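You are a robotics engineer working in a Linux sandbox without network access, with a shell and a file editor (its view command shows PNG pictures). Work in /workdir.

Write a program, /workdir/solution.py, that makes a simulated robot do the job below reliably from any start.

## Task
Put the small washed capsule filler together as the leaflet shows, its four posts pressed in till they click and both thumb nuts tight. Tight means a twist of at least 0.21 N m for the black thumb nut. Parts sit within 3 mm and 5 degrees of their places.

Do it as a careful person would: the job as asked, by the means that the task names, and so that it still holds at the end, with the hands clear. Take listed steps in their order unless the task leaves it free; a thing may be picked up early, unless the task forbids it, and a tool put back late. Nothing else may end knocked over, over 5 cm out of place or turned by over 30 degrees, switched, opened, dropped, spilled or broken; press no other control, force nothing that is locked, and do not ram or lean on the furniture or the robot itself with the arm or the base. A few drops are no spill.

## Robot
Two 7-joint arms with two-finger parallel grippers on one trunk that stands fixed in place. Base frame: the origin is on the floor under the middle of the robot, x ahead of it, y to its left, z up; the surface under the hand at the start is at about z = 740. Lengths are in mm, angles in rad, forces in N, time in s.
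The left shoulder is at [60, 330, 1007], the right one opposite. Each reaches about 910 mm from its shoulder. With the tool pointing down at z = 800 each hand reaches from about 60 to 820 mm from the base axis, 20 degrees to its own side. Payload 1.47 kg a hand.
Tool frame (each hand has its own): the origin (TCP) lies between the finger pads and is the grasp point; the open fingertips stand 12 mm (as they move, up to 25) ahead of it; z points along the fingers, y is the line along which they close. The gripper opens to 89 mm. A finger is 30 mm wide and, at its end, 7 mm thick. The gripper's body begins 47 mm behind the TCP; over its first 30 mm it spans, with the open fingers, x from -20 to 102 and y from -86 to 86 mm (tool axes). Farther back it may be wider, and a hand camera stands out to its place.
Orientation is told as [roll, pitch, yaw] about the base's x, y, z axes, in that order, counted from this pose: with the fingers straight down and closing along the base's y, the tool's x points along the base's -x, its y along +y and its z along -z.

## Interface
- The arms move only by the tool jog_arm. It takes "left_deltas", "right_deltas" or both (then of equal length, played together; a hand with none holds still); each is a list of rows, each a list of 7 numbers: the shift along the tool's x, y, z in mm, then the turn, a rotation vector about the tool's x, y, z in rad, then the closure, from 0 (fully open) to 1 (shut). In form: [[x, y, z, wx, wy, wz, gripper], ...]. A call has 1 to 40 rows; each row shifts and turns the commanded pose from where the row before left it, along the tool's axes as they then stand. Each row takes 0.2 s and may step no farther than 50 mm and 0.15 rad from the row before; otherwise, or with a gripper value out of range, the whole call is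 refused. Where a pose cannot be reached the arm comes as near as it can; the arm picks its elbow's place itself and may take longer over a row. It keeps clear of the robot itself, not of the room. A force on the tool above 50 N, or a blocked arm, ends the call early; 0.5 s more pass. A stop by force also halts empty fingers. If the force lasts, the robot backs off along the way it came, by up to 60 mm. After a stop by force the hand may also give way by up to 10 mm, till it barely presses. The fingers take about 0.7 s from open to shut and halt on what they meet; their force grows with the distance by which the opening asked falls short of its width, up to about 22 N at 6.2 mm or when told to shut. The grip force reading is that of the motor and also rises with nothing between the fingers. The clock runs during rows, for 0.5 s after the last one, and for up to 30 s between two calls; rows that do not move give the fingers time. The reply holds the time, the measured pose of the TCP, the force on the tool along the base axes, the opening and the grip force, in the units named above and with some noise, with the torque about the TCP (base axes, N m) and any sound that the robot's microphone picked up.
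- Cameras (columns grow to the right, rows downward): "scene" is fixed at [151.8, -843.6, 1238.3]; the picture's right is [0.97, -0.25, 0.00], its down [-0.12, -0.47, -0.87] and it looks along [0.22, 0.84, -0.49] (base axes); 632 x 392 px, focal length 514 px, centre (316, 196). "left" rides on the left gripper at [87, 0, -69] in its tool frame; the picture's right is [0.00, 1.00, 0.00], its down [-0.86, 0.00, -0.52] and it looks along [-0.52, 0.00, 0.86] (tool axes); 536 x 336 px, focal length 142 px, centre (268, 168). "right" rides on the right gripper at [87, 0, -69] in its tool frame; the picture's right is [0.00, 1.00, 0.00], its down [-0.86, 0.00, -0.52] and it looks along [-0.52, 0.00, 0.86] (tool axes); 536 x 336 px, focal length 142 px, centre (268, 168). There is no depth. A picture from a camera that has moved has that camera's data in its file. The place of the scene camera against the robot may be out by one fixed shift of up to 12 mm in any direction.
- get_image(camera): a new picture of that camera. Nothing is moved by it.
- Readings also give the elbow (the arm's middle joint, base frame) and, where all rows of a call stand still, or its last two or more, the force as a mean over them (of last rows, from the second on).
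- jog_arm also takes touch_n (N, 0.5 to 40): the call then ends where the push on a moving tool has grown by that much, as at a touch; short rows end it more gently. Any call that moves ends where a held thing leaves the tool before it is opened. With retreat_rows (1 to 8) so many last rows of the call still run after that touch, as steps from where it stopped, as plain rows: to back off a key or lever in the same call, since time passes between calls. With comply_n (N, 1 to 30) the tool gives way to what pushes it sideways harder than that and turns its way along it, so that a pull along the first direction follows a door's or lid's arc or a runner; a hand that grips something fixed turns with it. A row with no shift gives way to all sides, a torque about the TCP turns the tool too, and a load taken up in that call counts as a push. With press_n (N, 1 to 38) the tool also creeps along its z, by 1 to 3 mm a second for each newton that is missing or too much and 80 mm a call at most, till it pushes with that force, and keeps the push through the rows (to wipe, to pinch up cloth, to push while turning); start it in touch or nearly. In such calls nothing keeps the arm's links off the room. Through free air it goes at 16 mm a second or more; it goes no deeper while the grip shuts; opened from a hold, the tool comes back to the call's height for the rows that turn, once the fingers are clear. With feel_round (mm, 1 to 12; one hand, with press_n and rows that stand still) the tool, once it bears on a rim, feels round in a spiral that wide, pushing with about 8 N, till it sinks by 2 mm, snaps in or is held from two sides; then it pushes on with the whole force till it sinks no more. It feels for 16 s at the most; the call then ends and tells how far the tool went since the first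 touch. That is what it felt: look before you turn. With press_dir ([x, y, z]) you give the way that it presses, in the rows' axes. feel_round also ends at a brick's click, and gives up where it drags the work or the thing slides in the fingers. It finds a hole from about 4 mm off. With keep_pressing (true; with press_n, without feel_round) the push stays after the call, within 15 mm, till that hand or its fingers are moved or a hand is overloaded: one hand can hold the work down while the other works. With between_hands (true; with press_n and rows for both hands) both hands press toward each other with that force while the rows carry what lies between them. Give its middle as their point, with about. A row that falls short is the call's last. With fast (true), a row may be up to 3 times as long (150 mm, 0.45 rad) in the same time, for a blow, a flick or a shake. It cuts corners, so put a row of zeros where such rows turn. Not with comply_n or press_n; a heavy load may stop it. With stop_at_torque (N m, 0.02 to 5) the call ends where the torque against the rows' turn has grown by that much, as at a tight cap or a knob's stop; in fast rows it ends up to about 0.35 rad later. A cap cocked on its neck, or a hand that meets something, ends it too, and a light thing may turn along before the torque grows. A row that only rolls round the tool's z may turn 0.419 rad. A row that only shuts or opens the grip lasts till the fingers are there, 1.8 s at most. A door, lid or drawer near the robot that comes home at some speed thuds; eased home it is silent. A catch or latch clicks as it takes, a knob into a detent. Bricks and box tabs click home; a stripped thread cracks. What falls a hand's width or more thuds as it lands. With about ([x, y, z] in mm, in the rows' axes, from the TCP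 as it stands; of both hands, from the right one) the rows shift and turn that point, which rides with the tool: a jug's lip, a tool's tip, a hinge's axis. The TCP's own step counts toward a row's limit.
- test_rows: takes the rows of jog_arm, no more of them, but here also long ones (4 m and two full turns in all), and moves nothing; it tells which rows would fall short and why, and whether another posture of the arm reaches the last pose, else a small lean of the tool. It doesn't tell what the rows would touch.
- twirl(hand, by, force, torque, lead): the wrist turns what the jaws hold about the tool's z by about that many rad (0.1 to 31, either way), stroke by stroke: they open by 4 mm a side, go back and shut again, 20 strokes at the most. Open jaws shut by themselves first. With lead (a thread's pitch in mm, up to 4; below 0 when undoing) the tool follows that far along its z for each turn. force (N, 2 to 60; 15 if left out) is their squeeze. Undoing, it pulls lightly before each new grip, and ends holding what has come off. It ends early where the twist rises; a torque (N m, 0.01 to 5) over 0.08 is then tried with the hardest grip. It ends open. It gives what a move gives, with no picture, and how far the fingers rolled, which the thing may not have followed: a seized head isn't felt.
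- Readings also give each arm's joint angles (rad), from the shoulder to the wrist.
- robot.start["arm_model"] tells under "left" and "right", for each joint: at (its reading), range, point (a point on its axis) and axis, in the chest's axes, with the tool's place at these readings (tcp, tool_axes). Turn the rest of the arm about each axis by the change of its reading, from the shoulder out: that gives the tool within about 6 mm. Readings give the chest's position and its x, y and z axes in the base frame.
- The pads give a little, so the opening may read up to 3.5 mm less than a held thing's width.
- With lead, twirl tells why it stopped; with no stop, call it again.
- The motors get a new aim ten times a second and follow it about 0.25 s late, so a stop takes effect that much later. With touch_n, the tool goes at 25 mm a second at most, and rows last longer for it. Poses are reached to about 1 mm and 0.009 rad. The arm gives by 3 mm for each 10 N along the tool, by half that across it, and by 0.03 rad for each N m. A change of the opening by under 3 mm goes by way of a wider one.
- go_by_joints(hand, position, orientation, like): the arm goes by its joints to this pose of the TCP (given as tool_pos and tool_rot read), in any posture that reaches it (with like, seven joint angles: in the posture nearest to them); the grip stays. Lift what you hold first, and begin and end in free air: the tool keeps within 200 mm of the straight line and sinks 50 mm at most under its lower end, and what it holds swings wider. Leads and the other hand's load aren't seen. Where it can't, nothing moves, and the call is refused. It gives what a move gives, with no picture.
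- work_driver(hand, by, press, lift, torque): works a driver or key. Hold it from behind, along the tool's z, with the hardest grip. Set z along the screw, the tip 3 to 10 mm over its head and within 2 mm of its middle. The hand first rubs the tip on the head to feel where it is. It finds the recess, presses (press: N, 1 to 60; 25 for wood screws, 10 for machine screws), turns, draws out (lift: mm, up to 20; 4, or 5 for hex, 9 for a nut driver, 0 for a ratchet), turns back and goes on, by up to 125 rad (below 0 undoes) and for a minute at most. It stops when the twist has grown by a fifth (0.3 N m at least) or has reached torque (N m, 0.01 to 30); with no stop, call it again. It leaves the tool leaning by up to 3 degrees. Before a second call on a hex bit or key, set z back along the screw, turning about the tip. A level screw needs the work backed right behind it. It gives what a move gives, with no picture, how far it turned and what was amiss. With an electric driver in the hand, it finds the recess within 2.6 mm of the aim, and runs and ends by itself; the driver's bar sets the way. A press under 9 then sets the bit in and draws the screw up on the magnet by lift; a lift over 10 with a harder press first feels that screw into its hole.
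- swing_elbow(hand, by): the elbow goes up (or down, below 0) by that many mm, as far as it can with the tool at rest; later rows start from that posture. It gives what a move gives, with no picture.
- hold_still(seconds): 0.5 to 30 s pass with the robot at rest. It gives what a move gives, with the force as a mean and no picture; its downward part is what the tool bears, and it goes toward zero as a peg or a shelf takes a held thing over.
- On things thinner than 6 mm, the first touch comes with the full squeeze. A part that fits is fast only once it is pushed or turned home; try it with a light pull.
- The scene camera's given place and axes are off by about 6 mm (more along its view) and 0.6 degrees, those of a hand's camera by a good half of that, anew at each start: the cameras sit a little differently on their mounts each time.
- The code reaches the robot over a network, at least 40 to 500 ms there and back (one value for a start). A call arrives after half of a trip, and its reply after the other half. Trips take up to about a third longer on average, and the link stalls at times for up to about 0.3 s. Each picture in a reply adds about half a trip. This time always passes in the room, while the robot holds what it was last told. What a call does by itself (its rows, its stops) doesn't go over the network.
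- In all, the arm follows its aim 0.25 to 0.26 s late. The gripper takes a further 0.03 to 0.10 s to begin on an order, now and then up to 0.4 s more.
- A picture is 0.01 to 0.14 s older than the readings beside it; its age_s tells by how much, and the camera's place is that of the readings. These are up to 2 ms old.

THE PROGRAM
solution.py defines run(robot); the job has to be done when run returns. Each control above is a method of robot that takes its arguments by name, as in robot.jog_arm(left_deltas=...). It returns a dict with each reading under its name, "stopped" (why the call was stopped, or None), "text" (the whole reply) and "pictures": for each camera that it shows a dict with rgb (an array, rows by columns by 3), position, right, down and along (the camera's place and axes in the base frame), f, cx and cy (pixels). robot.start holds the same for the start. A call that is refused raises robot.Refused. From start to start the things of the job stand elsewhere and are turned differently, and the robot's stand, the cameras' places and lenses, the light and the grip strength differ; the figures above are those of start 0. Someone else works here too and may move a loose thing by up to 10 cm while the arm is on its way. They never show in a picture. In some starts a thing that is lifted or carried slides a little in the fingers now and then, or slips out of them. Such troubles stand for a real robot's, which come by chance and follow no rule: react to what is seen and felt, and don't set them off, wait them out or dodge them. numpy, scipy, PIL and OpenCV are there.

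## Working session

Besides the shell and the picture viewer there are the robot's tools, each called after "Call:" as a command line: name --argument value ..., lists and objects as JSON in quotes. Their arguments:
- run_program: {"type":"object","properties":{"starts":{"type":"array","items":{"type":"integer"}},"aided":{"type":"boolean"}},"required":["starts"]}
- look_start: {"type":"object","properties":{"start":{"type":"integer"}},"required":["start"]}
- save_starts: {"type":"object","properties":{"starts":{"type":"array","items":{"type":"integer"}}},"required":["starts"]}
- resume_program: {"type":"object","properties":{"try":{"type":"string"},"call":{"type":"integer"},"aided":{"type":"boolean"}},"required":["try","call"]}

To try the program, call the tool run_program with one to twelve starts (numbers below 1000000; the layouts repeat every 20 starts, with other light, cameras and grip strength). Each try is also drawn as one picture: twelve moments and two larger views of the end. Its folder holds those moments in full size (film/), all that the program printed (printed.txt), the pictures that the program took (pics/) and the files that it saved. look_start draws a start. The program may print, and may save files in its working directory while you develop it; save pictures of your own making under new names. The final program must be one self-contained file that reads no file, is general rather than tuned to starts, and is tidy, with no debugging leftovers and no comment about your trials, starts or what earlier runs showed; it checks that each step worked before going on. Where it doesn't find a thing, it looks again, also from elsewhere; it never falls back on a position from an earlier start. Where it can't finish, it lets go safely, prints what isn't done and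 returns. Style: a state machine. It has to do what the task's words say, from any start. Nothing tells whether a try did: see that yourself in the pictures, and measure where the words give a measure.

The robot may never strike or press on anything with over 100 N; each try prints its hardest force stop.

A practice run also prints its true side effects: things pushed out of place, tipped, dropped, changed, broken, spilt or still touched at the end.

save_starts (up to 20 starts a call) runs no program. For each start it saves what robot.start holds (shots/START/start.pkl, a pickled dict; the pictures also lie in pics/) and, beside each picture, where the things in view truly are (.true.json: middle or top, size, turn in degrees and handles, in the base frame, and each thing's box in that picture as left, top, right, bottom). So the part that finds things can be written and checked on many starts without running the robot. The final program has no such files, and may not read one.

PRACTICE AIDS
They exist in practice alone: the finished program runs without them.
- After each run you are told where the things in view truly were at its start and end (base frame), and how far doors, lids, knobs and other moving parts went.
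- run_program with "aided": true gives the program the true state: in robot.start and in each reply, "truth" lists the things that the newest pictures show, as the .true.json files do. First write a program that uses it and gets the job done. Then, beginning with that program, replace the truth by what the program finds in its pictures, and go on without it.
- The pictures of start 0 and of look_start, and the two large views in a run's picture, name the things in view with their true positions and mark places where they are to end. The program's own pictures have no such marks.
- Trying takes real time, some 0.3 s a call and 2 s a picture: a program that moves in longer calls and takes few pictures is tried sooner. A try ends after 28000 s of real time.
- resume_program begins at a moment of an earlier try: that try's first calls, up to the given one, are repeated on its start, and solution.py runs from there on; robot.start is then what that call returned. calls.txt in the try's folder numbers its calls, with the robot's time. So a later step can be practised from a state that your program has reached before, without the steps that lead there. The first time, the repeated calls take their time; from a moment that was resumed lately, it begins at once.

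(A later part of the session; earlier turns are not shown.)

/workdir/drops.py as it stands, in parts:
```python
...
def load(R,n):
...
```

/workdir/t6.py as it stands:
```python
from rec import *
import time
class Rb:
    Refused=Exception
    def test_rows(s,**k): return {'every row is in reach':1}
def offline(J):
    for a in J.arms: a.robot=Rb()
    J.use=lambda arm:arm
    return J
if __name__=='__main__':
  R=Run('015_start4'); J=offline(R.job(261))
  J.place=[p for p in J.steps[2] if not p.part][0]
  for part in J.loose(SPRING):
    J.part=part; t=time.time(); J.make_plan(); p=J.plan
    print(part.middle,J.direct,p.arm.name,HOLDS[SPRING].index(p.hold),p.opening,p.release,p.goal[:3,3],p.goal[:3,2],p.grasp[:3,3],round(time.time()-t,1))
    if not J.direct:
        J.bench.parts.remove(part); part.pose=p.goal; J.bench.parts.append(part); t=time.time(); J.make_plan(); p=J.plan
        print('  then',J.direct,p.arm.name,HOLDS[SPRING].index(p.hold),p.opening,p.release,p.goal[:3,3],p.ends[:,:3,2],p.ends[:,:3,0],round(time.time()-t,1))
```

```bash
cd /workdir && sed -n 1,330p src/i_job.py
```

```text
# ---------------------------------------------------------------- the job

class State(enum.Enum):
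    FIND_BOARD = enum.auto()
    CALIBRATE = enum.auto()
    SURVEY = enum.auto()
    CHOOSE = enum.auto()
    SEARCH = enum.auto()
    APPROACH = enum.auto()
    PICK = enum.auto()
    CARRY = enum.auto()
    SEAT = enum.auto()
    PUSH_HOME = enum.auto()
    CHECK = enum.auto()
    SET_DOWN = enum.auto()
    RUN_NUTS_DOWN = enum.auto()
    TIGHTEN = enum.auto()
    RECOVER = enum.auto()
    GIVE_UP = enum.auto()
    WITHDRAW = enum.auto()
    END = enum.auto()


TABLE_HEIGHT = 740.0
MOST_SETBACKS = 9
SURVEY_SPOTS = [(x * (-1) ** row - 30, y) for row, y in enumerate(range(-390, 251, 160)) for x in (-140, 0, 140)]
SEARCH_AREA = ((20, -20, 0), (235, 470))
# Along the plate that is looked at: the spot aimed at, and the wrist's winding and leans.
CALIBRATION_VIEWS = [(50, 0.3, 0.0, 0.3), (-50, 0.5, -0.25, 0.0), (0, 1.3, 0.35, -0.1), (45, 2.2, -0.35, 0.2),
                     (-30, 3.0, 0.0, 0.0)]
SURE = 0.9
BASE_PLAY = np.array([2.5, 2.5, 0.3, 0.002, 0.002, 0.025])
IN_PLACE = np.array([0.8, 0.8, 3, 0.01, 0.01, 0.01])
IN_HAND = np.array([0.7, 0.4, 4, 0.01, 0.03, 0.01])
IN_HAND_BROAD = np.array([3, 0.5, 4, 0.01, 0.06, 0.01])


class Job:
    """The state machine.  Each state is the method of its name, and returns the next state."""

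    def __init__(self, robot):
        self.robot = robot
        self.arms = [Arm(robot, name) for name in HANDS]
        self.steps = leaflet_steps()
        self.bench = self.base = self.place = self.part = self.plan = self.aim = None
        self.lost_at = self.doubted = None
        self.direct = self.nuts_tight = False
        self.setbacks = self.misses = 0
        self.shunned, self.stations, self.as_surveyed, self.retaken, self.dismissed = [], [], [], [], []

    def run(self, state=State.FIND_BOARD):
        while state is not State.END:
            try:
                state = getattr(self, state.name.lower())()
            except (Mishap, self.robot.Refused) as mishap:
                print(f"{state.name.lower()}: {mishap}")
                self.setbacks += 1
                if self.setbacks > MOST_SETBACKS + 2:
                    self.report()
                    return
                state = State.RECOVER

    @property
    def places(self):
        return [place for step in self.steps for place in step]

    def loose(self, shape):
        seated = [place.part for place in self.places]
        return [part for part in self.bench.of_shape(shape) if part not in seated]

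    def use(self, arm):
        """Gives the work to this arm, once the other is out of its way."""
        if arm is not self.arm:
            self.arm.travel(self.arm.home, self.bench.room())
            self.arm = arm
        return arm

    # -- looking

    def look_from(self, eye, arms=None, like=None):
        """A view from about this place, with whichever arm and turn of the wrist gets there most easily."""
        room, options = self.bench.room(), []
        for arm in arms or ([self.arm] if self.arm.load else self.arms):
            poses = [arm.viewpoint(eye, pointing_down((0, 0, 0), yaw), room) for yaw in np.arange(24) * PI / 12]
            costs = [arm.strain(pose) + 0.4 * abs(arm.winding(pose) - arm.winding(arm.pose if like is None else like))
                     + 0.02 * (placed(pose, arm.mount[:3, 3])[2] - eye[2]) + 2 * (arm is not self.arm) for pose in poses]
            options += [(costs[k], arm, poses[k]) for k in np.argsort(costs)[:9:3] if np.isfinite(costs[k])]
        for _, arm, pose in sorted(options, key=lambda option: option[0]):
            if self.use(arm).reaches(raised(pose, 30), pose):
                arm.travel(pose, room)
                return [arm.look()]
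        return []

    def scout(self, spots, height):
        """Views from this high above the board over each of these spots."""
        z = self.bench.board.pose[2, 3] + BOARD_TOP + height
        return [view for spot in spots for view in self.look_from(np.array([spot[0], spot[1], z]))]

    def elsewhere(self):
        """A level direction that is another one after each setback."""
        return about_z(2.4 * self.setbacks)[:3, 0]

    def tour(self):
        """Views of the whole bench, each with the arm that took it; after a setback from somewhat other places."""
        aside = 70 * min(self.setbacks, 1) * self.elsewhere()
        spots = placed(self.bench.board.pose, [(x, y, 0) for x, y in SURVEY_SPOTS]) + aside
        return [(self.arm, view) for spot in spots[::-self.arm.side] for view in self.scout([spot], 195)]

    def look_again(self, stations):
        """New views from places of the first tour, which know what has changed there besides the parts moved since."""
        room, views = self.bench.room(), []
        then, now = self.as_surveyed, self.bench.parts
        moved = [thing for some, others in ((then, now), (now, then)) for thing in some
                 if not any(thing.is_about_at(other) for other in others)]
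        for arm, earlier in sorted(stations, key=lambda station: station[0] is not self.arm):
            tool = earlier.pose @ inv(arm.mount)
            if room.overlap(placed(tool, gripper_skin(OPEN))).max() < -4:
                self.use(arm).travel(tool, room, OPEN)
                arm.settle(tool, within=1.0)
                views.append(arm.look())
                views[-1].compare(earlier, self.bench.board_top, [item for thing in moved for item in thing.prisms])
        return views

    def identify(self, shape, views, centre, half, floors, count):
        """Adds to the bench up to so many things of this shape; a doubtful one is first looked at from close by."""
        for thing in self.bench.search(shape, views, centre, half, floors, count + 3, self.dismissed, count):
            if count > 0 and thing.merit > 0.6 * shape.faint and self.bench.could_lie(thing):
                self.bench.parts.append(thing)
                eye = thing.middle + (shape.size + 100) * UP
                count -= thing.is_clear or self.bench.confirm(
                    thing, self.look_from(eye) + self.look_from(eye + (-50, 40, 0)) + self.retaken)

    def refit_base(self, views):
        """Follows the base, which stands loose and may have shifted, and with it all that is seated on it."""
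        seated = [self.base] + [place.part for place in self.places if place.part]
        plates = [place for place in self.places if place.part and place.shape in PLATES]
        filler = stacked(tuple((place.shape, place.pose[2, 3]) for place in plates))
        others = self.bench.prisms(self.base, *(place.part for place in plates))

        def drift(fit):
            ends = [(x, y, 0) for x, y in STUD_SPOTS]
            return norm((placed(fit.pose, ends) - placed(self.base.pose, ends))[:, :2]).max()

        seen = examine(filler, self.base.pose, views, others, BASE_PLAY)
        if seen.merit < filler.faint or drift(seen) > 1.7:
            views = views + self.scout(placed(self.base.pose, [(0, -60, 0), (0, 60, 0)]), 215)
            seen = examine(filler, self.base.pose, views, others, 2 * BASE_PLAY)
        if seen.merit < (filler.faint if drift(seen) < 3 else SURE):
            poses = likely_poses(filler, np.eye(4), views, self.base.middle, (150, 150), [self.base.pose[2, 3]], 3)
            poses = (pose for pose in poses if abs(heading(inv(self.base.pose) @ pose)) < PI / 2)
            seen = max([seen] + [examine(filler, pose, views, self.bench.prisms(*seated), BASE_PLAY)
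                                 for pose in itertools.islice(poses, 6)], key=merit_of)
        if seen.merit < (0.7 if drift(seen) < 3 else 1) * filler.faint:
            raise Mishap("the base is not to be seen")
        change = level_at(seen.pose, self.base.pose[2, 3]) @ inv(self.base.pose)
        for thing in seated:
            thing.pose = change @ thing.pose

    def look_at_place(self, place):
        """The part in a place as it shows from the hand and from above, and if it does not, from aside as well."""
        views = [self.arm.look()] + self.look_from(place.part.middle + 135 * UP)
        self.refit_base(views)
        for aside in (None, (-70, 50, 140), (-70, -50, 140)):
            views += self.look_from(place.part.middle + aside) if aside else []
            seen = examine(place.shape, place.part.pose, views, self.bench.prisms(place.part), IN_PLACE)
            if seen.merit > 0.7 * place.shape.faint:
                return seen
        return None

    def lies_in(self, place, part):
        off = placed(inv(self.base.pose @ place.pose), part.middle) - place.shape.middle
        return norm(off[:2]) < 3 and off[2] < place.slack and abs(part.pose[2, 2]) > np.cos(15 / (place.shape.size + 100))

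    def settle_in(self, place, part):
        """Notes that a part is in its place."""
        part.pose, part.racked, place.part = self.base.pose @ place.pose, False, part
        self.doubted, self.setbacks, self.misses, self.shunned, self.dismissed = None, 0, 0, [], []
        print(f"{place.shape.name} in place")
        return State.CHOOSE

    # -- states: getting to know the bench

    def find_board(self):
        pictures = self.robot.start["pictures"]
        if self.setbacks:
            for arm in self.arms:
                arm.move(pointing_down((380 + 20 * self.setbacks, 190 * arm.side, 1080), 0.4 * arm.side))
            pictures = {name: self.robot.get_image(camera=name)["pictures"][name] for name in pictures}
        views = [View(pictures["scene"], camera_pose(pictures["scene"]))]
        views += [arm.view(pictures[arm.name]) for arm in self.arms]
        poses = likely_poses(KIT, np.eye(4), views, (450, 0), (400, 600), [TABLE_HEIGHT], cell=5)
        kits = [examine(KIT, pose, views, [], np.array((8, 8, 5, 0.003, 0.003, 0.04)))
                for pose in itertools.islice(poses, 1)]
        if not kits or kits[0].merit < KIT.faint:
            raise Mishap("the board with the parts is not to be seen")
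        self.bench = Bench(level_at(kits[0].pose, TABLE_HEIGHT))
        return State.CALIBRATE

    def calibrate(self):
        """Finds each camera's true pose on its hand, from views of a plate."""
        shape, racked = RACKED[(1, 0, 2)[self.setbacks % 3]]
        pose = self.bench.board.pose @ racked
        for arm in self.arms:
            arm.unwind()
        for arm in self.arms:
            room, views, tools = self.bench.room(), [], []
            for along, winding, roll, pitch in CALIBRATION_VIEWS:
                aim = placed(pose, (0, along, shape.prisms[0].high))
                yaw = arm.bearing(pointing_down(aim, 0)) + arm.side * winding
                attitude = about_z(yaw) @ about_y(pitch) @ about_x(arm.side * roll) @ DOWN
                target = arm.viewpoint(aim - 155 * turned(attitude, (-0.25, 0, 0.97)), attitude, room)
                target = room.over(target, arm.cloud(), 25)
                if self.use(arm).reaches(raised(target, 30), target):
                    arm.travel(target, room)
                    views.append(arm.look())
                    tools.append(arm.pose)
            if len(views) < 3:
                raise Mishap(f"the {arm.name} camera does not get over the {shape.name}")
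            mount, fitted = fit_mount(shape, pose, views, tools, arm.mount)
            for view, tool in zip(views, tools):
                view.pose = tool @ mount
            if evidence(shape, fitted, views, [])[0] < 0.4:
                raise Mishap(f"the {arm.name} camera's views of the {shape.name} do not agree")
            arm.mount, pose = mount, level_at(fitted, pose[2, 3])
        return State.SURVEY

    def survey(self):
        self.stations = self.tour()
        views = [view for _, view in self.stations]
        self.bench.take_stock(views)
        centre, half = placed(self.bench.board.pose, SEARCH_AREA[0]), SEARCH_AREA[1]
        wanted = [BASE] + [place.shape for place in self.places]
        for shape in sorted(dict.fromkeys(wanted), key=lambda shape: -shape.size):
            missing = wanted.count(shape) - len(self.bench.of_shape(shape))
            if missing:
                self.identify(shape, views, centre, half, self.bench.ground, missing)
        if not self.bench.of_shape(BASE):
            raise Mishap("the base is not to be seen")
        self.base = self.bench.of_shape(BASE)[0]
        self.base.pose = level_at(self.base.pose, self.bench.board_top)
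        self.as_surveyed, self.setbacks = [replace(part) for part in self.bench.parts], 0
        for view in views:
            view.cache.clear()
        return State.CHOOSE

    def search(self):
        """Looks for what has changed around where the wanted part was last, then all over; last, from other places."""
        shape = self.place.shape
        known = len(self.loose(shape))
        everywhere = placed(self.bench.board.pose, SEARCH_AREA[0]), SEARCH_AREA[1]
        self.retaken = []
        if self.lost_at is not None:
            near = [station for station in self.stations if norm((station[1].eye - self.lost_at)[:2]) < 215]
            far = [station for station in self.stations if station not in near]
            for stations, area in ((near, (self.lost_at, (150, 150))), (far, everywhere)):
                if len(self.loose(shape)) == known:
                    self.retaken += self.look_again(stations)
                    self.identify(shape, self.retaken, *area, self.bench.floors(*area), 1)
            self.lost_at = None
        if len(self.loose(shape)) == known:
            self.setbacks, self.retaken = self.setbacks + 1, []
            self.identify(shape, [view for _, view in self.tour()], *everywhere, self.bench.floors(*everywhere), 1)
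        if len(self.loose(shape)) == known and self.doubted:
            print(f"the {shape.name} was felt to go in, and shows nowhere else")
            self.bench.parts.append(self.doubted)
            return self.settle_in(self.place, self.doubted)
        return State.CHOOSE

    # -- states: one part after another

    def choose(self):
        """Takes up the leaflet's next step: its place farthest to a side first, with the part nearest to it."""
        if self.setbacks > MOST_SETBACKS:
            return State.GIVE_UP
        if all(place.part for place in self.places if place.shape is NUT) and not self.nuts_tight:
            return State.RUN_NUTS_DOWN
        step = next((step for step in self.steps if not all(place.part for place in step)), None)
        if step is None:
            return State.WITHDRAW
        self.place = max((place for place in step if not place.part),
                         key=lambda place: round(abs((self.base.pose @ place.pose)[1, 3]) / 30))
        loose = self.loose(self.place.shape)
        if not loose or self.lost_at is not None:
            return State.SEARCH
        self.part = min(loose, key=lambda part: norm(part.middle - (self.base.pose @ self.place.pose)[:3, 3]))
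        return State.APPROACH

    def first_in_reach(self, plans):
        for plan in plans:
            if self.use(plan.arm).reaches(*(raised(end, height) for end in plan.ends for height in (100, 0, 100))):
                return plan
        return None

    def make_plan(self):
        """Plans the part's way to its place or, failing that, to a free spot from which there is such a way."""
        shape = self.part.shape
        planner = Planner(self.part, self.bench, sorted(self.arms, key=lambda arm: arm is not self.arm), self.shunned)
        goal = Goal([self.base.pose @ self.place.pose @ turn for turn in shape.symmetries()[:shape.turns]],
                    self.place.drop)
        direct = self.first_in_reach(planner.plans(self.part, goal))
        self.plan = direct or self.first_in_reach(itertools.islice(planner.detours(goal), 24))
        self.direct = direct is not None
        return self.plan

    def approach(self):
        """Looks at the part from above and, unless it is racked, from all round; plans the grasp by what that shows."""
        part, room = self.part, self.bench.room()
        eye = part.middle + (0.5 * part.shape.size + 115) * UP
        planned = self.make_plan()
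        arms, like = ([self.arm], planned.grasp) if planned else (None, None)
        self.arm.closure = closure_for(max(planned.opening, 40) if planned else OPEN)
        views = self.look_from(eye, arms, like)
        if not part.racked:
            for aside in turned(about_z(2 * PI / 3 * np.arange(3)), 65 * self.elsewhere()):
                views += self.look_from(eye + aside, arms, like)
        if planned:
            self.arm.travel(room.over(planned.grasp, self.arm.cloud(), 18), room)
            views.append(self.arm.look())
        looker = self.arm
        if self.setbacks and norm(part.middle - self.base.middle) < BASE.size + 60:
            self.refit_base(views)
        if not self.bench.confirm(part, views + self.retaken):
            print(f"the {part.shape.name} is no longer where it was")
            self.dismissed.append(part.middle)
            self.lost_at = part.middle
            self.setbacks += 1
            return State.CHOOSE
        if self.doubted and self.lies_in(self.place, part):
            return self.settle_in(self.place, part)
```

```bash
cd /workdir && sed -n 330,700p src/i_job.py; cat dev_tail.py
```

```text
            return self.settle_in(self.place, part)
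        self.doubted = None
        if not self.make_plan():
            raise Mishap(f"the {part.shape.name} cannot be taken as it lies")
        return State.PICK if self.arm is looker else State.APPROACH

    def pick(self):
        arm, part, plan = self.arm, self.part, self.plan
        held = inv(plan.hold.grip)
        depth = tip_depth(plan.hold.width) - placed(held, part.shape.skin)[:, 2].min()
        before = plan.grasp @ shift(0, 0, -depth - 8)
        self.shunned.append(plan.grasp)
        self.retaken = []
        arm.travel(before, self.bench.room(), plan.opening)
        arm.settle(before, (0, 0, 20), within=0.7)
        if plan.hold is PINCH:
            arm.probe(raised(plan.grasp, -5), touch=3)
            arm.jog(arm.rows(arm.route([raised(arm.pose, -2)], 2)))
        elif not arm.probe(plan.grasp, touch=4, step=3):
            arm.settle(plan.grasp, (0, 0, 20), within=1.0)
        elif distance(arm.pose, plan.grasp) > 3:
            raise Mishap(f"the fingers met something above the {part.shape.name}")
        else:
            arm.move(raised(arm.pose, 0.7))
        if part.shape is WASHER:
            arm.ease_onto(plan.hold.width)
            gripped = arm.pose
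            arm.move(raised(gripped, 12), step=4)
            arm.shut()
        else:
            arm.shut()
            gripped = arm.pose
        if not -4.5 < arm.width - plan.hold.width < 3:
            arm.open_to(plan.opening)
            part.racked, part.fumbles = False, part.fumbles + 1
            raise Mishap(f"the fingers did not get hold of the {part.shape.name}")
        x, _, z = (inv(gripped) @ plan.grasp)[:3, 3]
        arm.load = Thing(part.shape, shift(x, 0, z * (plan.hold is not PINCH)) @ held)
        self.bench.parts.remove(part)
        self.aim = inv(self.base.pose) @ plan.goal
        arm.move(raised(gripped, 27), step=7)
        return State.CARRY if self.direct else State.SET_DOWN

    def tool_for(self, z):
        """The tool's pose that has the load over its place, with the load's underside at this height in the base."""
        return self.base.pose @ moved_to(self.aim, (*self.aim[:2, 3], z)) @ inv(self.arm.load.pose)

    def load_height(self):
        return (inv(self.base.pose) @ self.arm.load_pose)[2, 3]

    def refit_load(self, view):
        """Finds how a plate lies in the fingers by now."""
        arm, shape = self.arm, self.arm.load.shape
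        spread = IN_HAND_BROAD if shape.turns == 2 else IN_HAND
        seen = examine(shape, arm.load_pose, [view.without(shape)], [], spread, arm.pose)
        if shape.turns == 2 and seen.merit > max(shape.faint, 0.7):
            arm.load.pose = inv(arm.pose) @ seen.pose

    def carry(self):
        """Brings the part near its place, and there sees afresh how it is held and where the base stands."""
        arm, room = self.arm, self.bench.room()
        aside = turned(self.base.pose, (-100 if arm.load.shape in PLATES else 0, 0, 0))
        hover = shift(*aside) @ self.tool_for(self.place.entry + 28)
        if (hover @ arm.mount)[2, 2] > -0.6:
            self.refit_base(self.look_from(self.base.middle + 170 * UP))
            return State.SEAT
        arm.travel(room.over(hover, arm.cloud(), 14), room)
        view = arm.look()
        self.refit_load(view)
        self.refit_base([view])
        return State.SEAT

    def seat(self):
        """Lowers the part onto what guides it and lets it go.  Where it sticks it is pushed, then felt into its way."""
        arm, place = self.arm, self.place
        self.line_up()
        arm.clicked = False
        for _ in range(4):
            way = self.load_height() - self.aim[2, 3] + (1 if place.drop < 8 else 0)
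            if way <= 0 or not arm.probe(raised(arm.pose, -way), place.touch) or arm.clicked:
                break
            if not (self.gives_way() or self.feels_its_way()):
                raise Mishap(f"the {place.shape.name} does not find its way")
            if self.is_down():
                break
        else:
            raise Mishap(f"the {place.shape.name} does not go in")
        return State.PUSH_HOME if place.shape is POST else self.let_go()

    def line_up(self):
        """Brings the load right over what guides it.  If it touches early, it has slid down in the fingers."""
        arm, entry = self.arm, self.place.entry
        arm.travel(self.tool_for(entry + 28), self.bench.room())
        if arm.probe(self.tool_for(entry + 4), self.place.touch, step=4):
            self.bears_at(entry)
            arm.move(self.tool_for(entry + 4), step=5)
        arm.settle(self.tool_for(entry + 4), arm.load.pose[:3, 3])

    def bears_at(self, height):
        """Notes that the load, however it has slid in the fingers, is now at this height."""
        self.arm.load.pose = inv(self.arm.pose) @ raised(self.arm.load_pose, height - self.load_height())

    def is_down(self):
        return self.arm.clicked or self.load_height() - self.place.pose[2, 3] < self.place.drop

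    def gives_way(self):
        """Presses the load down, and tells whether that got it any further."""
        before = self.load_height()
        self.arm.press_down(self.place.touch + 2)
        return self.is_down() or before - self.load_height() > 2

    def feels_its_way(self):
        """Feels round with the load, and tells whether it sank in."""
        arm, before = self.arm, self.load_height()
        if before > self.place.entry - 2:
            arm.move(raised(arm.pose, 2))
            arm.settle(self.tool_for(before + 2), arm.load.pose[:3, 3], within=0.8)
        arm.press_down(self.place.touch + 2, rows=3, feel_round=4)
        sunk = before - self.load_height()
        if arm.clicked or sunk > (2 if "it sank" in arm.stopped else 4.5):
            return True
        self.bears_at(before)
        return False

    def let_go(self):
        """Leaves the load in the place."""
        self.arm.open_to(self.plan.release)
        self.doubted = self.place.part = Thing(self.place.shape, self.base.pose @ self.place.pose)
        self.bench.parts.append(self.doubted)
        self.rise(35)
        return State.CHECK

    def push_home(self):
        """Presses a post until it clicks.  Should it slide up between the fingers instead, the palm takes over.

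        One that is held aslant and does not click is left standing, to be taken again from above."""
        arm = self.arm
        from_above = tilt(arm.pose @ DOWN) < 0.3
        for force in (13, 25 if from_above else 16):
            if not arm.clicked:
                arm.press_down(force)
        if arm.clicked:
            return self.let_go()
        if from_above:
            self.bears_at(self.place.entry)
        else:
            self.let_go()
            self.doubted.racked = True
            self.doubted = self.place.part = None
        raise Mishap("the post does not click in")

    def rise(self, margin=15):
        """Goes straight up until all of the hand is over the skyline, slowly at first."""
        arm = self.arm
        clear = self.bench.room().over(arm.pose, arm.cloud(), margin)
        slow = raised(arm.pose, min(distance(arm.pose, clear), 40))
        if not arm.jog(arm.rows(arm.route([slow], 8))):
            arm.wait()
        arm.move(clear, step=25)

    def check(self):
        """Looks whether the part is in its place.  For a post, the click has told."""
        place, part = self.place, self.place.part
        seen = part if place.shape is POST else self.look_at_place(place)
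        if seen and self.lies_in(place, seen):
            return self.settle_in(place, part)
        place.part = None
        raise Mishap(f"the {place.shape.name} does not show in its place")

    def set_down(self):
        """Puts the load on the free spot planned for it, or else back where it was taken, to take it afresh."""
        arm = self.arm
        goal = self.part.pose if self.direct or self.misses else self.plan.goal
        arm.travel(raised(goal, 30) @ inv(arm.load.pose), self.bench.room())
        arm.probe(raised(goal, 15) @ inv(arm.load.pose), touch=3, step=4)
        arm.settle(raised(goal, 15) @ inv(arm.load.pose), arm.load.pose[:3, 3])
        arm.probe(raised(arm.pose, -25), touch=3)
        self.part.pose, self.part.racked = goal, self.part.racked and goal is self.part.pose
        arm.open_to(self.plan.release)
        self.bench.parts.append(self.part)
        self.rise()
        self.setbacks, self.misses = self.setbacks + 1, 0
        return State.CHOOSE

    # -- states: the thumb nuts

    def over_nut(self, place):
        """Goes over a nut on its stud, sees how high it sits, and returns the tool's pose for turning it."""
        nut, room = place.part, self.bench.room()
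        grips = [(arm, nut.pose @ about_z(yaw) @ SCREWING.grip) for arm in self.arms for yaw in np.arange(24) * PI / 12]
        grips.sort(key=lambda entry: entry[0].strain(entry[1]) + 0.2 * (entry[0] is not self.arm)
                   + 0.1 * abs(entry[0].winding(entry[1]) - PI))
        grip = next((grip for arm, grip in grips[::6] if self.use(arm).reaches(raised(grip, 80), grip)), None)
        if grip is None:
            raise Mishap("a thumb nut is out of reach")
        turn = inv(nut.pose) @ grip
        self.arm.travel(raised(grip, 60), room, SCREWING.width + 12)
        seen = self.look_at_place(place)
        if seen is None:
            place.part = None
            raise Mishap("a thumb nut is not on its stud")
        nut.pose = raised(nut.pose, seen.middle[2] - nut.middle[2])
        return nut.pose @ turn

    def take_nut(self, grip):
        self.arm.travel(raised(grip, 22), self.bench.room(), SCREWING.width + 10)
        self.arm.settle(raised(grip, 22), within=1.0)
        if self.arm.probe(grip, touch=4, step=3):
            raise Mishap("the fingers met something above a thumb nut")
        self.arm.settle(grip)

    def nut_gap(self, place):
        return (inv(self.base.pose) @ place.part.pose)[2, 3] - NUT_SEAT

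    def run_nuts_down(self):
        """Both nuts go nearly down first: one alone would lever the long plate up at its other end."""
        for place in (place for place in self.places if place.shape is NUT):
            for _ in range(3):
                grip = self.over_nut(place)
                if self.nut_gap(place) < 2.2:
                    break
                self.take_nut(grip)
                sunk = self.arm.spin(2 * PI * (self.nut_gap(place) - 1) / THREAD_PITCH, SCREWING.width + 10)
                place.part.pose = raised(place.part.pose, -sunk)
                self.rise()
            else:
                raise Mishap("a thumb nut does not run down")
        return State.TIGHTEN

    def tighten(self):
        """Tightens the nuts by turns, until one of them is found still tight after the other."""
        nuts = [place for place in self.places if place.shape is NUT][::-1]
        for count, place in enumerate(nuts * 3):
            self.take_nut(self.over_nut(place))
            turned_by = self.arm.tighten(TIGHT)
            place.part.pose = self.base.pose @ moved_to(place.pose, (*place.pose[:2, 3], NUT_SEAT))
            self.rise()
            if count >= 2 and turned_by < 0.8:
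                print("thumb nuts tight")
                self.nuts_tight, self.setbacks = True, 0
                return State.CHOOSE
        raise Mishap("the thumb nuts do not stay tight")

    # -- states: mishaps and the end

    def recover(self):
        arm = self.arm
        if not self.as_surveyed:
            return State.FIND_BOARD if self.setbacks <= MOST_SETBACKS else State.WITHDRAW
        if arm.load and arm.width < 3:
            last_seen = Thing(arm.load.shape, arm.load_pose).middle
            if norm((last_seen - self.part.middle)[:2]) < 10:
                self.bench.parts.append(self.part)
            else:
                self.lost_at = last_seen
            self.misses = 0
            arm.open_to(40)
        if arm.load and arm.probe(raised(arm.pose, 12), touch=3) and self.load_height() < self.place.entry + 2:
            print(f"the {self.place.shape.name} is caught on what guides it")
            return self.let_go()
        self.rise()
        if self.setbacks > MOST_SETBACKS:
            return State.GIVE_UP
        if arm.load:
            return self.try_again()
        if arm.tangled:
            arm.travel(arm.home, self.bench.room())
            arm.unwind()
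        return State.CHECK if self.doubted and self.doubted is self.place.part else State.CHOOSE

    def try_again(self):
        """After a miss, a round part is taken to have swung in the fingers: first one way, then the other."""
        arm = self.arm
        self.misses += 1
        if not self.direct or self.misses > 3:
            return State.SET_DOWN
        if arm.load.shape not in PLATES:
            swing = (0, 4.5, -9)[self.misses - 1] * unit(np.cross(arm.pose[:3, 1], UP))
            arm.load.pose = inv(arm.pose) @ shift(*swing) @ arm.load_pose
        return State.CARRY

    def give_up(self):
        return State.SET_DOWN if self.arm.load else State.WITHDRAW

    def withdraw(self):
        if self.bench:
            self.arm.travel(self.arm.home, self.bench.room(), OPEN)
        self.report()
        return State.END

    def report(self):
        left = [place.shape.name for place in self.places if not place.part] + ["tightening"] * (not self.nuts_tight)
        print("not done: " + ", ".join(left) if left else "the filler is together")


def run(robot):
    Job(robot).run()


# ================================================================ development only
import pickle as _pk, os as _os, time as _tm, json as _js, io as _io, traceback as _tb, re as _re
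np.set_printoptions(suppress=True, linewidth=220, precision=2)
_SH = {s.name: s for s in list(globals().values()) if isinstance(s, Shape)}
_LOG = [None]; _N = [0]; _T = [0.0]; _TRUTH = {}
import ctypes as _ct, threading as _th
_libc = _ct.CDLL('libc.so.6')
def _mem(f, k): return int(_re.findall(k + r':\s+(\d+)', open(f).read())[0]) // 1024
def _watch():
    while True:
        _tm.sleep(0.3 + _os.getpid() % 7 / 20)
def _log(*a):
    if _LOG[0]: print(f'[{_N[0]} {_T[0]:.0f}s]', *a, file=_LOG[0], flush=True)
_look = Arm.look
def _look2(s):
    v = _look(s); path = f'{_os.getcwd()}/view_{_N[0]}.pkl'; v.path = path
    with open(path, 'wb') as o: _pk.dump(dict(image=cv2.imencode('.png', np.round(v.image * 16).astype(np.uint16))[1], focal=v.focal, centre=v.centre, pose=v.pose, blinds=[(tuple(vars(p).values()), q) for p, q in v.blinds]), o)
    return v
def _oldview(path):
    d = _pk.load(open(path, 'rb')); v = View(dict(rgb=np.zeros((336, 536, 3)), f=d['focal'], cx=0, cy=0), d['pose'], [(Prism(*p), q) for p, q in d['blinds']])
    v.image, v.centre, v.path = cv2.imdecode(d['image'], -1).astype(np.float32) / 16, d['centre'], path; return v
Arm.look = _look2
class _P(_pk.Pickler):
    def persistent_id(s, o):
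        if isinstance(o, Shape): return ('shape', o.name)
        if isinstance(o, _Rec): return ('robot', '')
        if isinstance(o, View): return ('view', o.path)
        if isinstance(o, type) and o.__module__ == __name__: return ('class', o.__name__)
        return None
class _U(_pk.Unpickler):
    def persistent_load(s, i): return _SH[i[1]] if i[0] == 'shape' else globals()[i[1]] if i[0] == 'class' else _oldview(i[1]) if i[0] == 'view' else s.robot
class _Rec:
    def __init__(s, robot):
        s.r = robot; s.Refused = robot.Refused; s.start = robot.start; s.f = open('rec.pkl', 'wb'); s.keep('start', {}, robot.start)
    def keep(s, name, k, r):
        r = dict(r); r['pictures'] = {c: {**p, 'rgb': cv2.imencode('.png', p['rgb'])[1]} for c, p in (r.get('pictures') or {}).items()}; r.pop('text', None)
        _pk.dump((name, k, r), s.f); s.f.flush()
    def __getattr__(s, name):
        def call(**k):
            _N[0] += 1
            r = getattr(s.r, name)(**k); s.keep(name, k, r); _T[0] = r.get('time', _T[0]) or _T[0]
            if name == 'get_image':
                t = r.get('truth'); _TRUTH['t'] = t['things'] if isinstance(t, dict) else t; _TRUTH.setdefault('all', []).append(_TRUTH['t'])
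            elif name == 'test_rows':
                if 'every row is in reach' not in r: _log('   test', r.get('text', '')[:160].replace('\n', ' '))
            else:
                h = k.get('hand') or ('left' if 'left_deltas' in k else 'right'); rows = np.array(k.get(h + '_deltas', [[0] * 7]))
                ex = {a: b for a, b in k.items() if not a.endswith('deltas') and a != 'press_dir'}
                xt = {a: str(b)[:90] for a, b in r.items() if b and not a.startswith(('left', 'right', 'chest', 'text', 'pictures', 'time', 'arm_model', 'truth', 'stopped in', 'stops so'))}
                _log('   ', name[:3], h[0], len(rows), ex or '', np.array(r[h + '_tool_pos']), np.array(r[h + '_tool_rot']), 'F', np.array(r[h + '_force']), 'M', r[h + '_moment'][2], 'w', r[h + '_grip_width'], xt or '')
            return r
        return call
_NAME = {SPRING:'coil spring',NUT:'black thumb nut',TAMPER:'small blue tamper',GUARD_FRAME:'small guard frame',EJECTOR:'ejector plate',POST:'guide post',WASHER:'steel washer',CARD:'white scraper card',MIDDLE_PLATE:'small middle plate',CAPPING_PLATE:'small capping plate',LONG_PLATE:'long hole plate'}
def _err(t):
    c = [x for x in _TRUTH.get('t') or [] if x['name'] == _NAME.get(t.shape)]
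    if not c: return ''
    x = min(c, key=lambda x: norm(t.middle - x['centre'])); return f"err{t.middle - x['centre']} true tilt {x['tilt']}" if norm(t.middle - x['centre']) < 25 else ''
def _say(t): return f'{t.shape.name} m{t.merit:.2f} {t.middle} yaw{np.degrees(heading(t.pose)):.1f} tilt{np.degrees(tilt(t.pose)):.1f} {_err(t)}'
def _wrap(cls, name, after):
    f = getattr(cls, name)
    def g(s, *a, **k):
        b = after(s, a, None, None); r = f(s, *a, **k); after(s, a, r, b if b is not None else 0); return r
    setattr(cls, name, g)
def _state(name):
    f = getattr(Job, name)
    def g(s):
        if name in ('choose', 'tighten', 'search', 'pick', 'carry') and _LOG[0]:
            with open(f'job_{_N[0]}.pkl', 'wb') as o: _P(o).dump((s, name))
        try: return f(s)
        except Mishap as m: _log('MISHAP', m); raise
    setattr(Job, name, g)
for _s in State:
    if _s is not State.END: _state(_s.name.lower())
_wrap(Bench, 'take_stock', lambda s, a, r, b: b is None or _log('  stock', s.board.pose[:3, 3], 'leaflet', s.leaflet.pose[:3, 3], round(heading(s.leaflet.pose), 2), ' '.join(f'{p.shape.name[:3]}{p.merit:.2f}' for p in s.parts)))
_wrap(Bench, 'search', lambda s, a, r, b: b is None or [_log('  cand', _say(t)) for t in r])
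_wrap(Bench, 'confirm', lambda s, a, r, b: b is None or _log('  confirm', r, _say(a[0])))
_wrap(Job, 'make_plan', lambda s, a, r, b: b is None or (s.plan is None and not _log('  plan NONE')) or _log('  plan', s.plan.arm.name, 'direct' if s.direct else 'VIA', 'hold', HOLDS[s.part.shape].index(s.plan.hold), 'open', s.plan.opening, s.plan.release, 'wind', np.array([s.plan.arm.winding(p) for p in (s.plan.grasp, s.plan.goal @ s.plan.hold.grip)]), 'goal', s.plan.goal[:3, 3]))
_wrap(Job, 'refit_base', lambda s, a, r, b: s.base.pose if b is None else _log('  base', s.base.pose[:3, 3], round(np.degrees(heading(s.base.pose)), 2), 'moved', round(distance(b, s.base.pose), 1), f'm{_M[0].merit:.2f}'))
_wrap(Job, 'refit_load', lambda s, a, r, b: s.arm.load.pose if b is None else _log('  load shift', placed(s.arm.load.pose, s.arm.load.shape.middle) - placed(b, s.arm.load.shape.middle), np.degrees(turn_of(s.arm.load.pose @ inv(b))), _say(_M[0]), '| before', _err(Thing(s.arm.load.shape, s.arm.pose @ b))))
_wrap(Job, 'look_at_place', lambda s, a, r, b: b is None or _log('  seen', r is not None, _say(_M[0]), 'off', _M[0].middle - a[0].part.middle))
_M = [None]; _examine = examine
def examine(*a, **k):
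    _M[0] = _examine(*a, **k); return _M[0]
_D = dict(rows=None, left=0)
def _droptest(job, names, seed):
    """drop each named part n times, recover it, put it back"""
    rng = np.random.default_rng(seed); res = []
    jog, seat, choose, pick, give_up = Arm.jog, Job.seat, Job.choose, Job.pick, Job.give_up
    def slip(arm, rows):
        shape, c = arm.load.shape, arm.closure; wide = closure_for(min(arm.width + 12, 88)); _D['rows'] = None; _D['left'] -= 1
        jog(arm, rows[:-2] + [r[:6] + [wide] for r in rows[-2:]] + [[0, 0, 0, 0, 0, 0, wide]] * 2)
        _log('DROP', shape.name, arm.load_pose[:3, 3]); job.setbacks = 0; res.append(shape.name[:4] + ':'); arm.closure = 1.0; arm.wait(3); raise Mishap('not dropped')
    def jog2(arm, rows, **g):
        if arm.load and _D['rows'] is not None and not g and job.direct:
            if _D['rows'] < len(rows): slip(arm, rows[:_D['rows'] + 2])
            _D['rows'] -= len(rows)
        return jog(arm, rows, **g)
    def pick2(s):
        _D['rows'] = int(rng.integers(2, 15)) if _D['left'] else None
        r = pick(s)
        if s.direct and res and res[-1][-1] == ':': res[-1] += f'ok{s.setbacks}'; _log('RECOVERED', s.part.shape.name)
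        if not _D['left'] and s.direct: Job.set_down(s); return nxt(s)
        return r
    def seat2(s): _D['rows'] = None; s.arm.move(shift(*rng.uniform(-25, 25, 2), 35) @ s.arm.pose); slip(s.arm, [])
    def nxt(s):
        if not names: s.steps = []; print(' '.join(res)); return State.WITHDRAW
        name, _D['left'] = names.pop(0); s.steps = [[next(p for st in leaflet_steps() for p in st if p.shape.name.startswith(name))]]
        s.setbacks = s.misses = 0; s.lost_at = s.doubted = None; s.shunned, s.dismissed, s.nuts_tight = [], [], True; _log('NEXT', name); return State.CHOOSE
    def choose2(s): return nxt(s) if not s.nuts_tight else choose(s)
    def give2(s):
        _log('GAVE UP'); res.append('FAIL'); _D['rows'] = None
        if s.arm.load: Job.set_down(s)
        return nxt(s)
    Arm.jog, Job.seat, Job.choose, Job.pick, Job.give_up = jog2, seat2, choose2, pick2, give2
def _inject(job, p, seed):
    """the whole job without tightening; each part is dropped once with chance p; a place that fails is skipped"""
    rng = np.random.default_rng(seed); done = set(); job.nuts_tight = True
    jog, seat, pick, give_up = Arm.jog, Job.seat, Job.pick, Job.give_up
    def slip(arm, rows):
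        shape = arm.load.shape; wide = closure_for(min(arm.width + 12, 88)); _D['rows'] = None
        jog(arm, rows[:-2] + [r[:6] + [wide] for r in rows[-2:]] + [[0, 0, 0, 0, 0, 0, wide]] * 2)
        _log('DROP', shape.name, arm.load_pose[:3, 3]); arm.closure = 1.0; arm.wait(3); raise Mishap('not dropped')
    def jog2(arm, rows, **g):
        if arm.load and _D['rows'] is not None and not g and job.direct:
            if _D['rows'] < len(rows): slip(arm, rows[:_D['rows'] + 2])
            _D['rows'] -= len(rows)
        return jog(arm, rows, **g)
    def pick2(s):
        if s.place not in done and s.direct:
            done.add(s.place); _D['rows'] = int(rng.integers(2, 15)) if rng.random() < p * (1.6 if s.place.shape in (WASHER, CARD, TAMPER) else 1) else None
        return pick(s)
    def seat2(s):
        if _D['rows'] is None: return seat(s)
        s.arm.move(shift(*rng.uniform(-20, 20, 2), 20) @ s.arm.pose) if _D.update(rows=None) is None else 0; slip(s.arm, [])
    def give2(s):
        print('GAVE UP ' + s.place.shape.name); _D['rows'] = None
        if s.arm.load: Job.set_down(s)
        s.steps = [[q for q in st if q is not s.place] for st in s.steps]; s.setbacks = s.misses = 0; s.lost_at = s.doubted = None; s.shunned, s.dismissed = [], []
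        _D['left'] += 1
        return State.CHOOSE if _D['left'] < 3 else State.WITHDRAW
    Arm.jog, Job.seat, Job.pick, Job.give_up = jog2, seat2, pick2, give2
def _truths(s, a, r, b):
    if b is None: return 0
    c = {(tuple(x['centre']), x['yaw'], x['tilt']) for t in _TRUTH.get('all', [])[-len(r):] for x in t or [] if x['name'] == _NAME.get(s.place.shape)}
    _log('  truth', *sorted(c))
_wrap(Job, 'look_again', _truths)
def run(robot):
    _LOG[0] = open('log.txt', 'w'); rec = _Rec(robot); job = None; state = State.FIND_BOARD
    if robot.start['time'] > 0:
        path = open('/workdir/resume.txt').read().strip(); u = _U(open(path, 'rb')); u.robot = rec; job, name = u.load(); state = State[name.upper()]
        _N[0] = int(_re.findall(r'job_(\d+)', path)[0])
        for p, q in zip(job.places, [q for st in leaflet_steps() for q in st]): p.pose, p.entry, p.drop, p.touch, p.slack = q.pose, q.entry, q.drop, q.touch, q.slack
        rec.start = {**robot.start, "pictures": {h: dict(position=[0,0,0], right=[1,0,0], down=[0,1,0], along=[0,0,1]) for h in HANDS}}
        rec.start.update({k: v for k, v in _pk.load(open("/workdir/shots/0/start.pkl", "rb")).items() if k not in rec.start})
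        for a, b in vars(Job(rec)).items(): vars(job).setdefault(a, b)
        for arm in job.arms:
            for a, b in vars(Arm(rec, arm.name)).items(): vars(arm).setdefault(a, b)
        if job.plan: job.plan.hold = min(HOLDS[job.place.shape], key=lambda h: np.abs(h.grip - job.plan.hold.grip).sum())
    _th.Thread(target=_watch, daemon=True).start()
    import builtins; out = []
    globals()['print'] = lambda *a, **k: builtins.print(*a, **k) if 'file' in k else (out.append(a[0]), _log('>>', *a))
    job = job or Job(rec); K = int(_re.findall(r'start(\d+)', _os.getcwd())[0]); cfg = _js.load(open('/workdir/dev.json'))
    if str(K) in cfg: _droptest(job, cfg[str(K)], K)
    if 2000 <= K < 3000: _inject(job, cfg['p'], K)
    try: job.run(state)
    except Exception: _log(_tb.format_exc()); out.append(_tb.format_exc()[-300:])
    builtins.print(f'{sum("in place" in o for o in out)} placed, {_T[0]:.0f}s;', '; '.join(o for o in out if 'in place' not in o)[-330:])
```

```bash
cd /workdir && cat xp.py drops.py t11.py dbg.py rec.py; cat S L; ls runs | tail -20
```

```text
# experiment helpers (aided)
import os, re, sys
sys.path.insert(0,'/workdir')
from core import *
np.set_printoptions(suppress=True,linewidth=200,precision=1)
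K=int(re.findall(r'start(\d+)',os.getcwd())[0])
def truth(r,name):
    t=r['truth']; t=t['things'] if isinstance(t,dict) else t
    return [x for x in t if name in x['name']]
def see(robot,arm,name): return truth(robot.get_image(camera=arm.name),name)
# recorded searches after drops: (run, job number at SEARCH, true middle or None)
from dbg import *
import os
def cases(pat='030_start*'):
    for d in sorted(glob.glob('/workdir/runs/'+pat)):
        R=Run(d.split('/')[-1])
        for n,l in R.lines('DROP'):
            s=[m for m,_ in R.lines(r'\] SEARCH') if n<=m<n+8]
            if s: yield R,s[0],l.split('DROP')[1]
def load(R,n):
    J=offline(R.job(n)); nxt=[j for j in R.jobs if j>n][0]; J2=R.job(nxt)
    views=[]; then,now=J.as_surveyed,J.bench.parts
    moved=[t for a,b in ((then,now),(now,then)) for t in a if not any(t.is_about_at(o) for o in b)]
    for m in range(n+1,nxt+1):
        if os.path.exists(f'{R.dir}/view_{m}.pkl'):
            v=oldview(f'{R.dir}/view_{m}.pkl'); e=min((s[1] for s in J.stations),key=lambda s:np.abs(s.pose-v.pose).sum())
            if distance(e.pose,v.pose)<4: v.compare(e,J.bench.board_top,[i for t in moved for i in t.prisms],[i for t in J.bench.parts if t.shape in (POST,SPRING,WASHER,NUT) for i in t.prisms]); views.append(v)
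    return J,J2,views,nxt
if __name__=='__main__':
  out={}
  for R,n,l in cases('030_start2015'):
    if R.dir[-4:]=='2002' or (R.dir[-4:]=='2009' and n<200): continue
    J,J2,views,nxt=load(R,n); sh=J.place.shape
    key={'thumb nut':'nut','long plate':'long','scraper card':'card'}.get(sh.name,sh.name.split()[0])
    c={(tuple(x['centre']),x['tilt']) for m in R.images() if n<m<=nxt+20 for x in (lambda t:(t['things'] if isinstance(t,dict) else t) or [])(R.call(m)[2].get('truth')) if key in x['name']}
    known=[p.middle for p in J.bench.of_shape(sh)]
    c=[x for x in c if all(norm(k-x[0])>9 for k in known)]; c.sort(key=lambda x:norm((J.lost_at-x[0])[:2]))
    new=[p for p in J2.bench.of_shape(sh) if all(norm(k-p.middle)>5 for k in known)]
    print(R.dir[-4:],n,sh.name,J.lost_at.round(),len(views),'true',c[:1],'found',[(p.middle.round(),round(np.degrees(tilt(p.pose))),round(float(p.merit),2)) for p in new])
from drops import *
C=[(2002,200,(379,-46,772)),(2009,114,(360,-93,767)),(2012,111,(358,9,757)),(2019,114,(459,-176,774)),(2019,282,(431,-237,757)),(2015,126,(324,-178,757)),(2002,1048,(442,-86,753)),(2012,660,(458,-93,759)),(2015,1001,(445,-115,808)),(2019,798,(498,-218,753)),(2015,862,(447,10,808)),(2002,563,(449,224,780)),(2012,511,(372,10,784)),(2004,1057,(672,39,762))]
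if __name__=='__main__':
  for K,n,p in [C[int(i)] for i in sys.argv[1].split(',')]:
    R=Run(f'030_start{K}'); J,J2,views,nxt=load(R,n); sh=J.place.shape; t=time.time(); area=(J.lost_at,(150,150))
    views=[v for v in views if norm((v.eye-J.lost_at)[:2])<220]
    f=J.bench.search(sh,views,*area,J.bench.floors(*area),4,(),1)
    print(K,n,sh.name,len(views),' | '.join(f'd{norm(x.middle-p):.0f} t{np.degrees(tilt(x.pose)):.0f} m{x.merit:.2f} s{snugness(sh,x.pose,views,J.bench.prisms()):.2f}' for x in f),round(time.time()-t),flush=True)
from rec import *
from t6 import offline
import time
def why(J,part,only=None):
    P=Planner(part,J.bench,J.arms,[]); out=[]
    for i,w in enumerate(HOLDS[part.shape]):
        best=None
        for tool in squared_up(part)@np.array(part.shape.symmetries())@w.grip:
            if tool[2,2]<-0.5 and abs(tool[2,1])<(0.14 if part.shape.turns>2 else 0.6):
                st=min(a.strain(tool) for a in J.arms); pts=placed(tool,gripper_skin(w.width+5.4)); g=P.room.solids.gaps(pts,steep=4); g=g.min(0) if g.ndim>1 else g
                c=(np.isfinite(st),round(g.min(),1),gripper_skin(w.width+5.4)[g.argmin()].round().astype(int).tolist(),pts[g.argmin()].round().astype(int).tolist())
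                best=max(best,c) if best else c
        if best: out.append((best[0],best[1],i,*best[2:]))
    for o in sorted(out,reverse=True)[:only or 5]: print('    ',*o)
def show(J):
    t=time.time(); p=J.make_plan()
    if p is None: print('  NONE',round(time.time()-t,1)); return
    print('  ','direct' if J.direct else 'VIA',p.arm.name,HOLDS[J.part.shape].index(p.hold),'cost',round(p.hold.cost,1),p.opening,p.release,'goal',p.goal[:3,3],p.goal[:3,2],'toolz',p.ends[:,:3,2].round(2).tolist(),round(time.time()-t,1)); return p
def truth(R,n,name):
    c={(tuple(x['centre']),x['yaw'],x['tilt']) for m in R.images() if n-16<m<=n for x in (lambda t:(t['things'] if isinstance(t,dict) else t) or [])(R.call(m)[2].get('truth')) if name in x['name']}
    return sorted(c)
# offline access to recorded runs
import pickle, glob, re, sys, numpy as np, cv2, core
from core import *
from off import draw
from viz import grid
np.set_printoptions(suppress=True,linewidth=200,precision=2)
SH={s.name:s for s in vars(core).values() if isinstance(s,Shape)}
core.Arm.clicked=False; core.Job.doubted=None
def oldview(path):
    d=pickle.load(open(path,'rb')); v=View(dict(rgb=np.zeros((336,536,3)),f=d['focal'],cx=0,cy=0),d['pose'],[(Prism(*p),q) for p,q in d['blinds']])
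    v.image,v.centre,v.path=cv2.imdecode(d['image'],-1).astype(np.float32)/16,d['centre'],path; v.rgb=np.clip(v.image,0,255).astype(np.uint8); return v
class U(pickle.Unpickler):
    def persistent_load(s,i): return SH[i[1]] if i[0]=='shape' else getattr(core,i[1]) if i[0]=='class' else oldview(i[1]) if i[0]=='view' else None
class Run:
    def __init__(s,name):
        s.dir=glob.glob(f'/workdir/runs/{name}')[0]; s.calls=[]; f=open(s.dir+'/rec.pkl','rb')
        while True:
            try: s.calls.append(pickle.load(f))
            except Exception: break
        s.log=open(s.dir+'/log.txt').read().splitlines()
        m=re.match(r'\[(\d+)',s.log[0]); s.first=int(m.group(1))
        s.jobs=sorted(int(re.findall(r'job_(\d+)',p)[0]) for p in glob.glob(s.dir+'/job_*.pkl'))
    def call(s,n): return s.calls[n-s.first]
    def job(s,n):
        k=max([j for j in s.jobs if j<=n] or [s.jobs[0]]); return U(open(f'{s.dir}/job_{k}.pkl','rb')).load()[0]
    def view(s,n,job=None):
        name,k,r=s.call(n); job=job or s.job(n); c=k['camera']; p=dict(r['pictures'][c]); p['rgb']=cv2.imdecode(p['rgb'],1)
        if c=='scene': return View(p,camera_pose(p))
        arm=job.arms[HANDS.index(c)]; m=n
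        while not (c+'_tool_pos' in s.call(m)[2]): m-=1
        arm.note(s.call(m)[2]); v=arm.view(p); v.tool=arm.pose; v.width=arm.width; v.rgb=p['rgb']; t=r.get('truth'); v.truth=t['things'] if isinstance(t,dict) else t
        return v
    def images(s): return [i+s.first for i,c in enumerate(s.calls) if c[0]=='get_image']
    def lines(s,pat): return [(int(re.match(r'\[(\d+)',l).group(1)),l) for l in s.log if re.search(pat,l) and l.startswith('[')]
def crop(v,p,r=28,s=6,gamma=1):
    u=np.clip(v.project(np.array(p,float)).round().astype(int),0,np.array(v.rgb.shape[1::-1])); im=cv2.copyMakeBorder(v.rgb,r,r,r,r,cv2.BORDER_CONSTANT)
    return 255*(cv2.resize(im[u[1]:u[1]+2*r,u[0]:u[0]+2*r],None,fx=s,fy=s,interpolation=cv2.INTER_CUBIC)/255)**gamma
#!/bin/sh
# S run from to : compact story
./L $1 ${2:-0} ${3:-99999} ' jog \| test \| go_ \| twi ' | sed 's/^\[\([0-9]*\) [0-9]*s\]/\1/; s/ wind \[[^]]*\]//; s/ goal \[.*//; s/ | before.*//; s/\(\.[0-9]\)[0-9]\([] ]\)/\1\2/g' | grep -v "CHOOSE\|RECOVER \|MISHAP\|CARRY\|base \[\|APPROACH\|PICK\|SEARCH\|SEAT\|CHECK\|stock\|PUSH_HOME${4:+\\|$4}" | awk '/ cand /{if($1==p&&++n>=1)next; if($1!=p)n=0; p=$1} {print}' | cut -c1-${W:-125}
#!/bin/sh
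# L run [from] [to] [pattern to drop]
awk -v a="${2:-0}" -v b="${3:-99999}" '{n=substr($1,2)+0; if ($1 !~ /^\[/ || (n>=a && n<=b)) print}' /workdir/runs/$1/log.txt | grep -v "${4:-zzzz}" | sed 's/  */ /g; s/\[ /[/g; s/ \]/]/g; s/stopped in row/row/; s/the force on the tool changed by as much as was asked.*/TOUCH/; s/ true tilt/ tt/g; s/ cpu[0-9]*//' | cut -c1-200
028_start1012
028_start1013
028_start11
028_start16
028_start9
029_start0
029_start11
029_start16
029_start3
029_start7
029_start9
030_start2002
030_start2004
030_start2005
030_start2009
030_start2012
030_start2015
030_start2016
030_start2017
030_start2019
```

```bash
cd /workdir && python3 - <<'E'
import json
for k in (0,4):
    t=json.load(open(f'shots/{k}/pics/000_scene.true.json')) if False else None
import glob
for k in (0,4):
    seen=set()
    for f in glob.glob(f'shots/{k}/**/*.true.json',recursive=True):
        t=json.load(open(f)); t=t['things'] if isinstance(t,dict) else t
        for x in t:
            key=(x['name'],tuple(x['centre']))
            if key not in seen: seen.add(key); print(k,x['name'],x['centre'],x.get('yaw'),x.get('tilt'))
E
```

```text
0 coil spring [447.0, -358.0, 750.0] -159.0 0
0 coil spring [452.0, -269.0, 762.0] 39.0 0
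0 coil spring [574.0, -269.0, 750.0] -166.0 0
0 coil spring [344.0, 12.0, 762.0] -73.0 0
0 ejector plate [537.0, 313.0, 760.0] -17.0 0
0 long hole plate [285.0, 10.0, 770.0] -90.0 0
0 small middle plate [275.0, 235.0, 768.0] -90.0 0
0 small capping plate [377.0, 235.0, 769.0] -90.0 0
0 small guard frame [344.0, -374.0, 752.0] -135.0 5
0 steel washer [447.0, -155.0, 761.0] -90.0 0
0 steel washer [447.0, -195.0, 761.0] -90.0 0
0 small blue tamper [510.0, -215.0, 770.0] -90.0 0
0 white scraper card [525.0, 10.0, 779.0] -90.0 0
0 guide post [345.0, -155.0, 795.0] -90.0 0
0 guide post [345.0, -195.0, 795.0] -90.0 0
0 guide post [345.0, -235.0, 795.0] -90.0 0
4 coil spring [446.0, 144.0, 762.0] 118.0 0
4 coil spring [312.0, 201.0, 747.0] 93.0 90
4 coil spring [508.0, -47.0, 762.0] 48.0 0
4 coil spring [435.0, -20.0, 762.0] -88.0 0
4 ejector plate [580.0, 335.0, 772.0] -90.0 0
4 long hole plate [385.0, 110.0, 770.0] -90.0 0
4 small middle plate [375.0, 335.0, 768.0] -90.0 0
4 small capping plate [477.0, 335.0, 769.0] -90.0 0
4 small guard frame [370.0, -115.0, 770.0] -90.0 0
4 small blue tamper [610.0, -115.0, 770.0] -90.0 0
4 white scraper card [625.0, 110.0, 779.0] -90.0 0
4 guide post [445.0, -55.0, 795.0] -90.0 0
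4 guide post [445.0, -95.0, 795.0] -90.0 0
4 guide post [445.0, -135.0, 795.0] -90.0 0
4 guide post [445.0, -175.0, 795.0] -90.0 0
4 black thumb nut [299.0, -131.0, 748.0] 2.0 0
```

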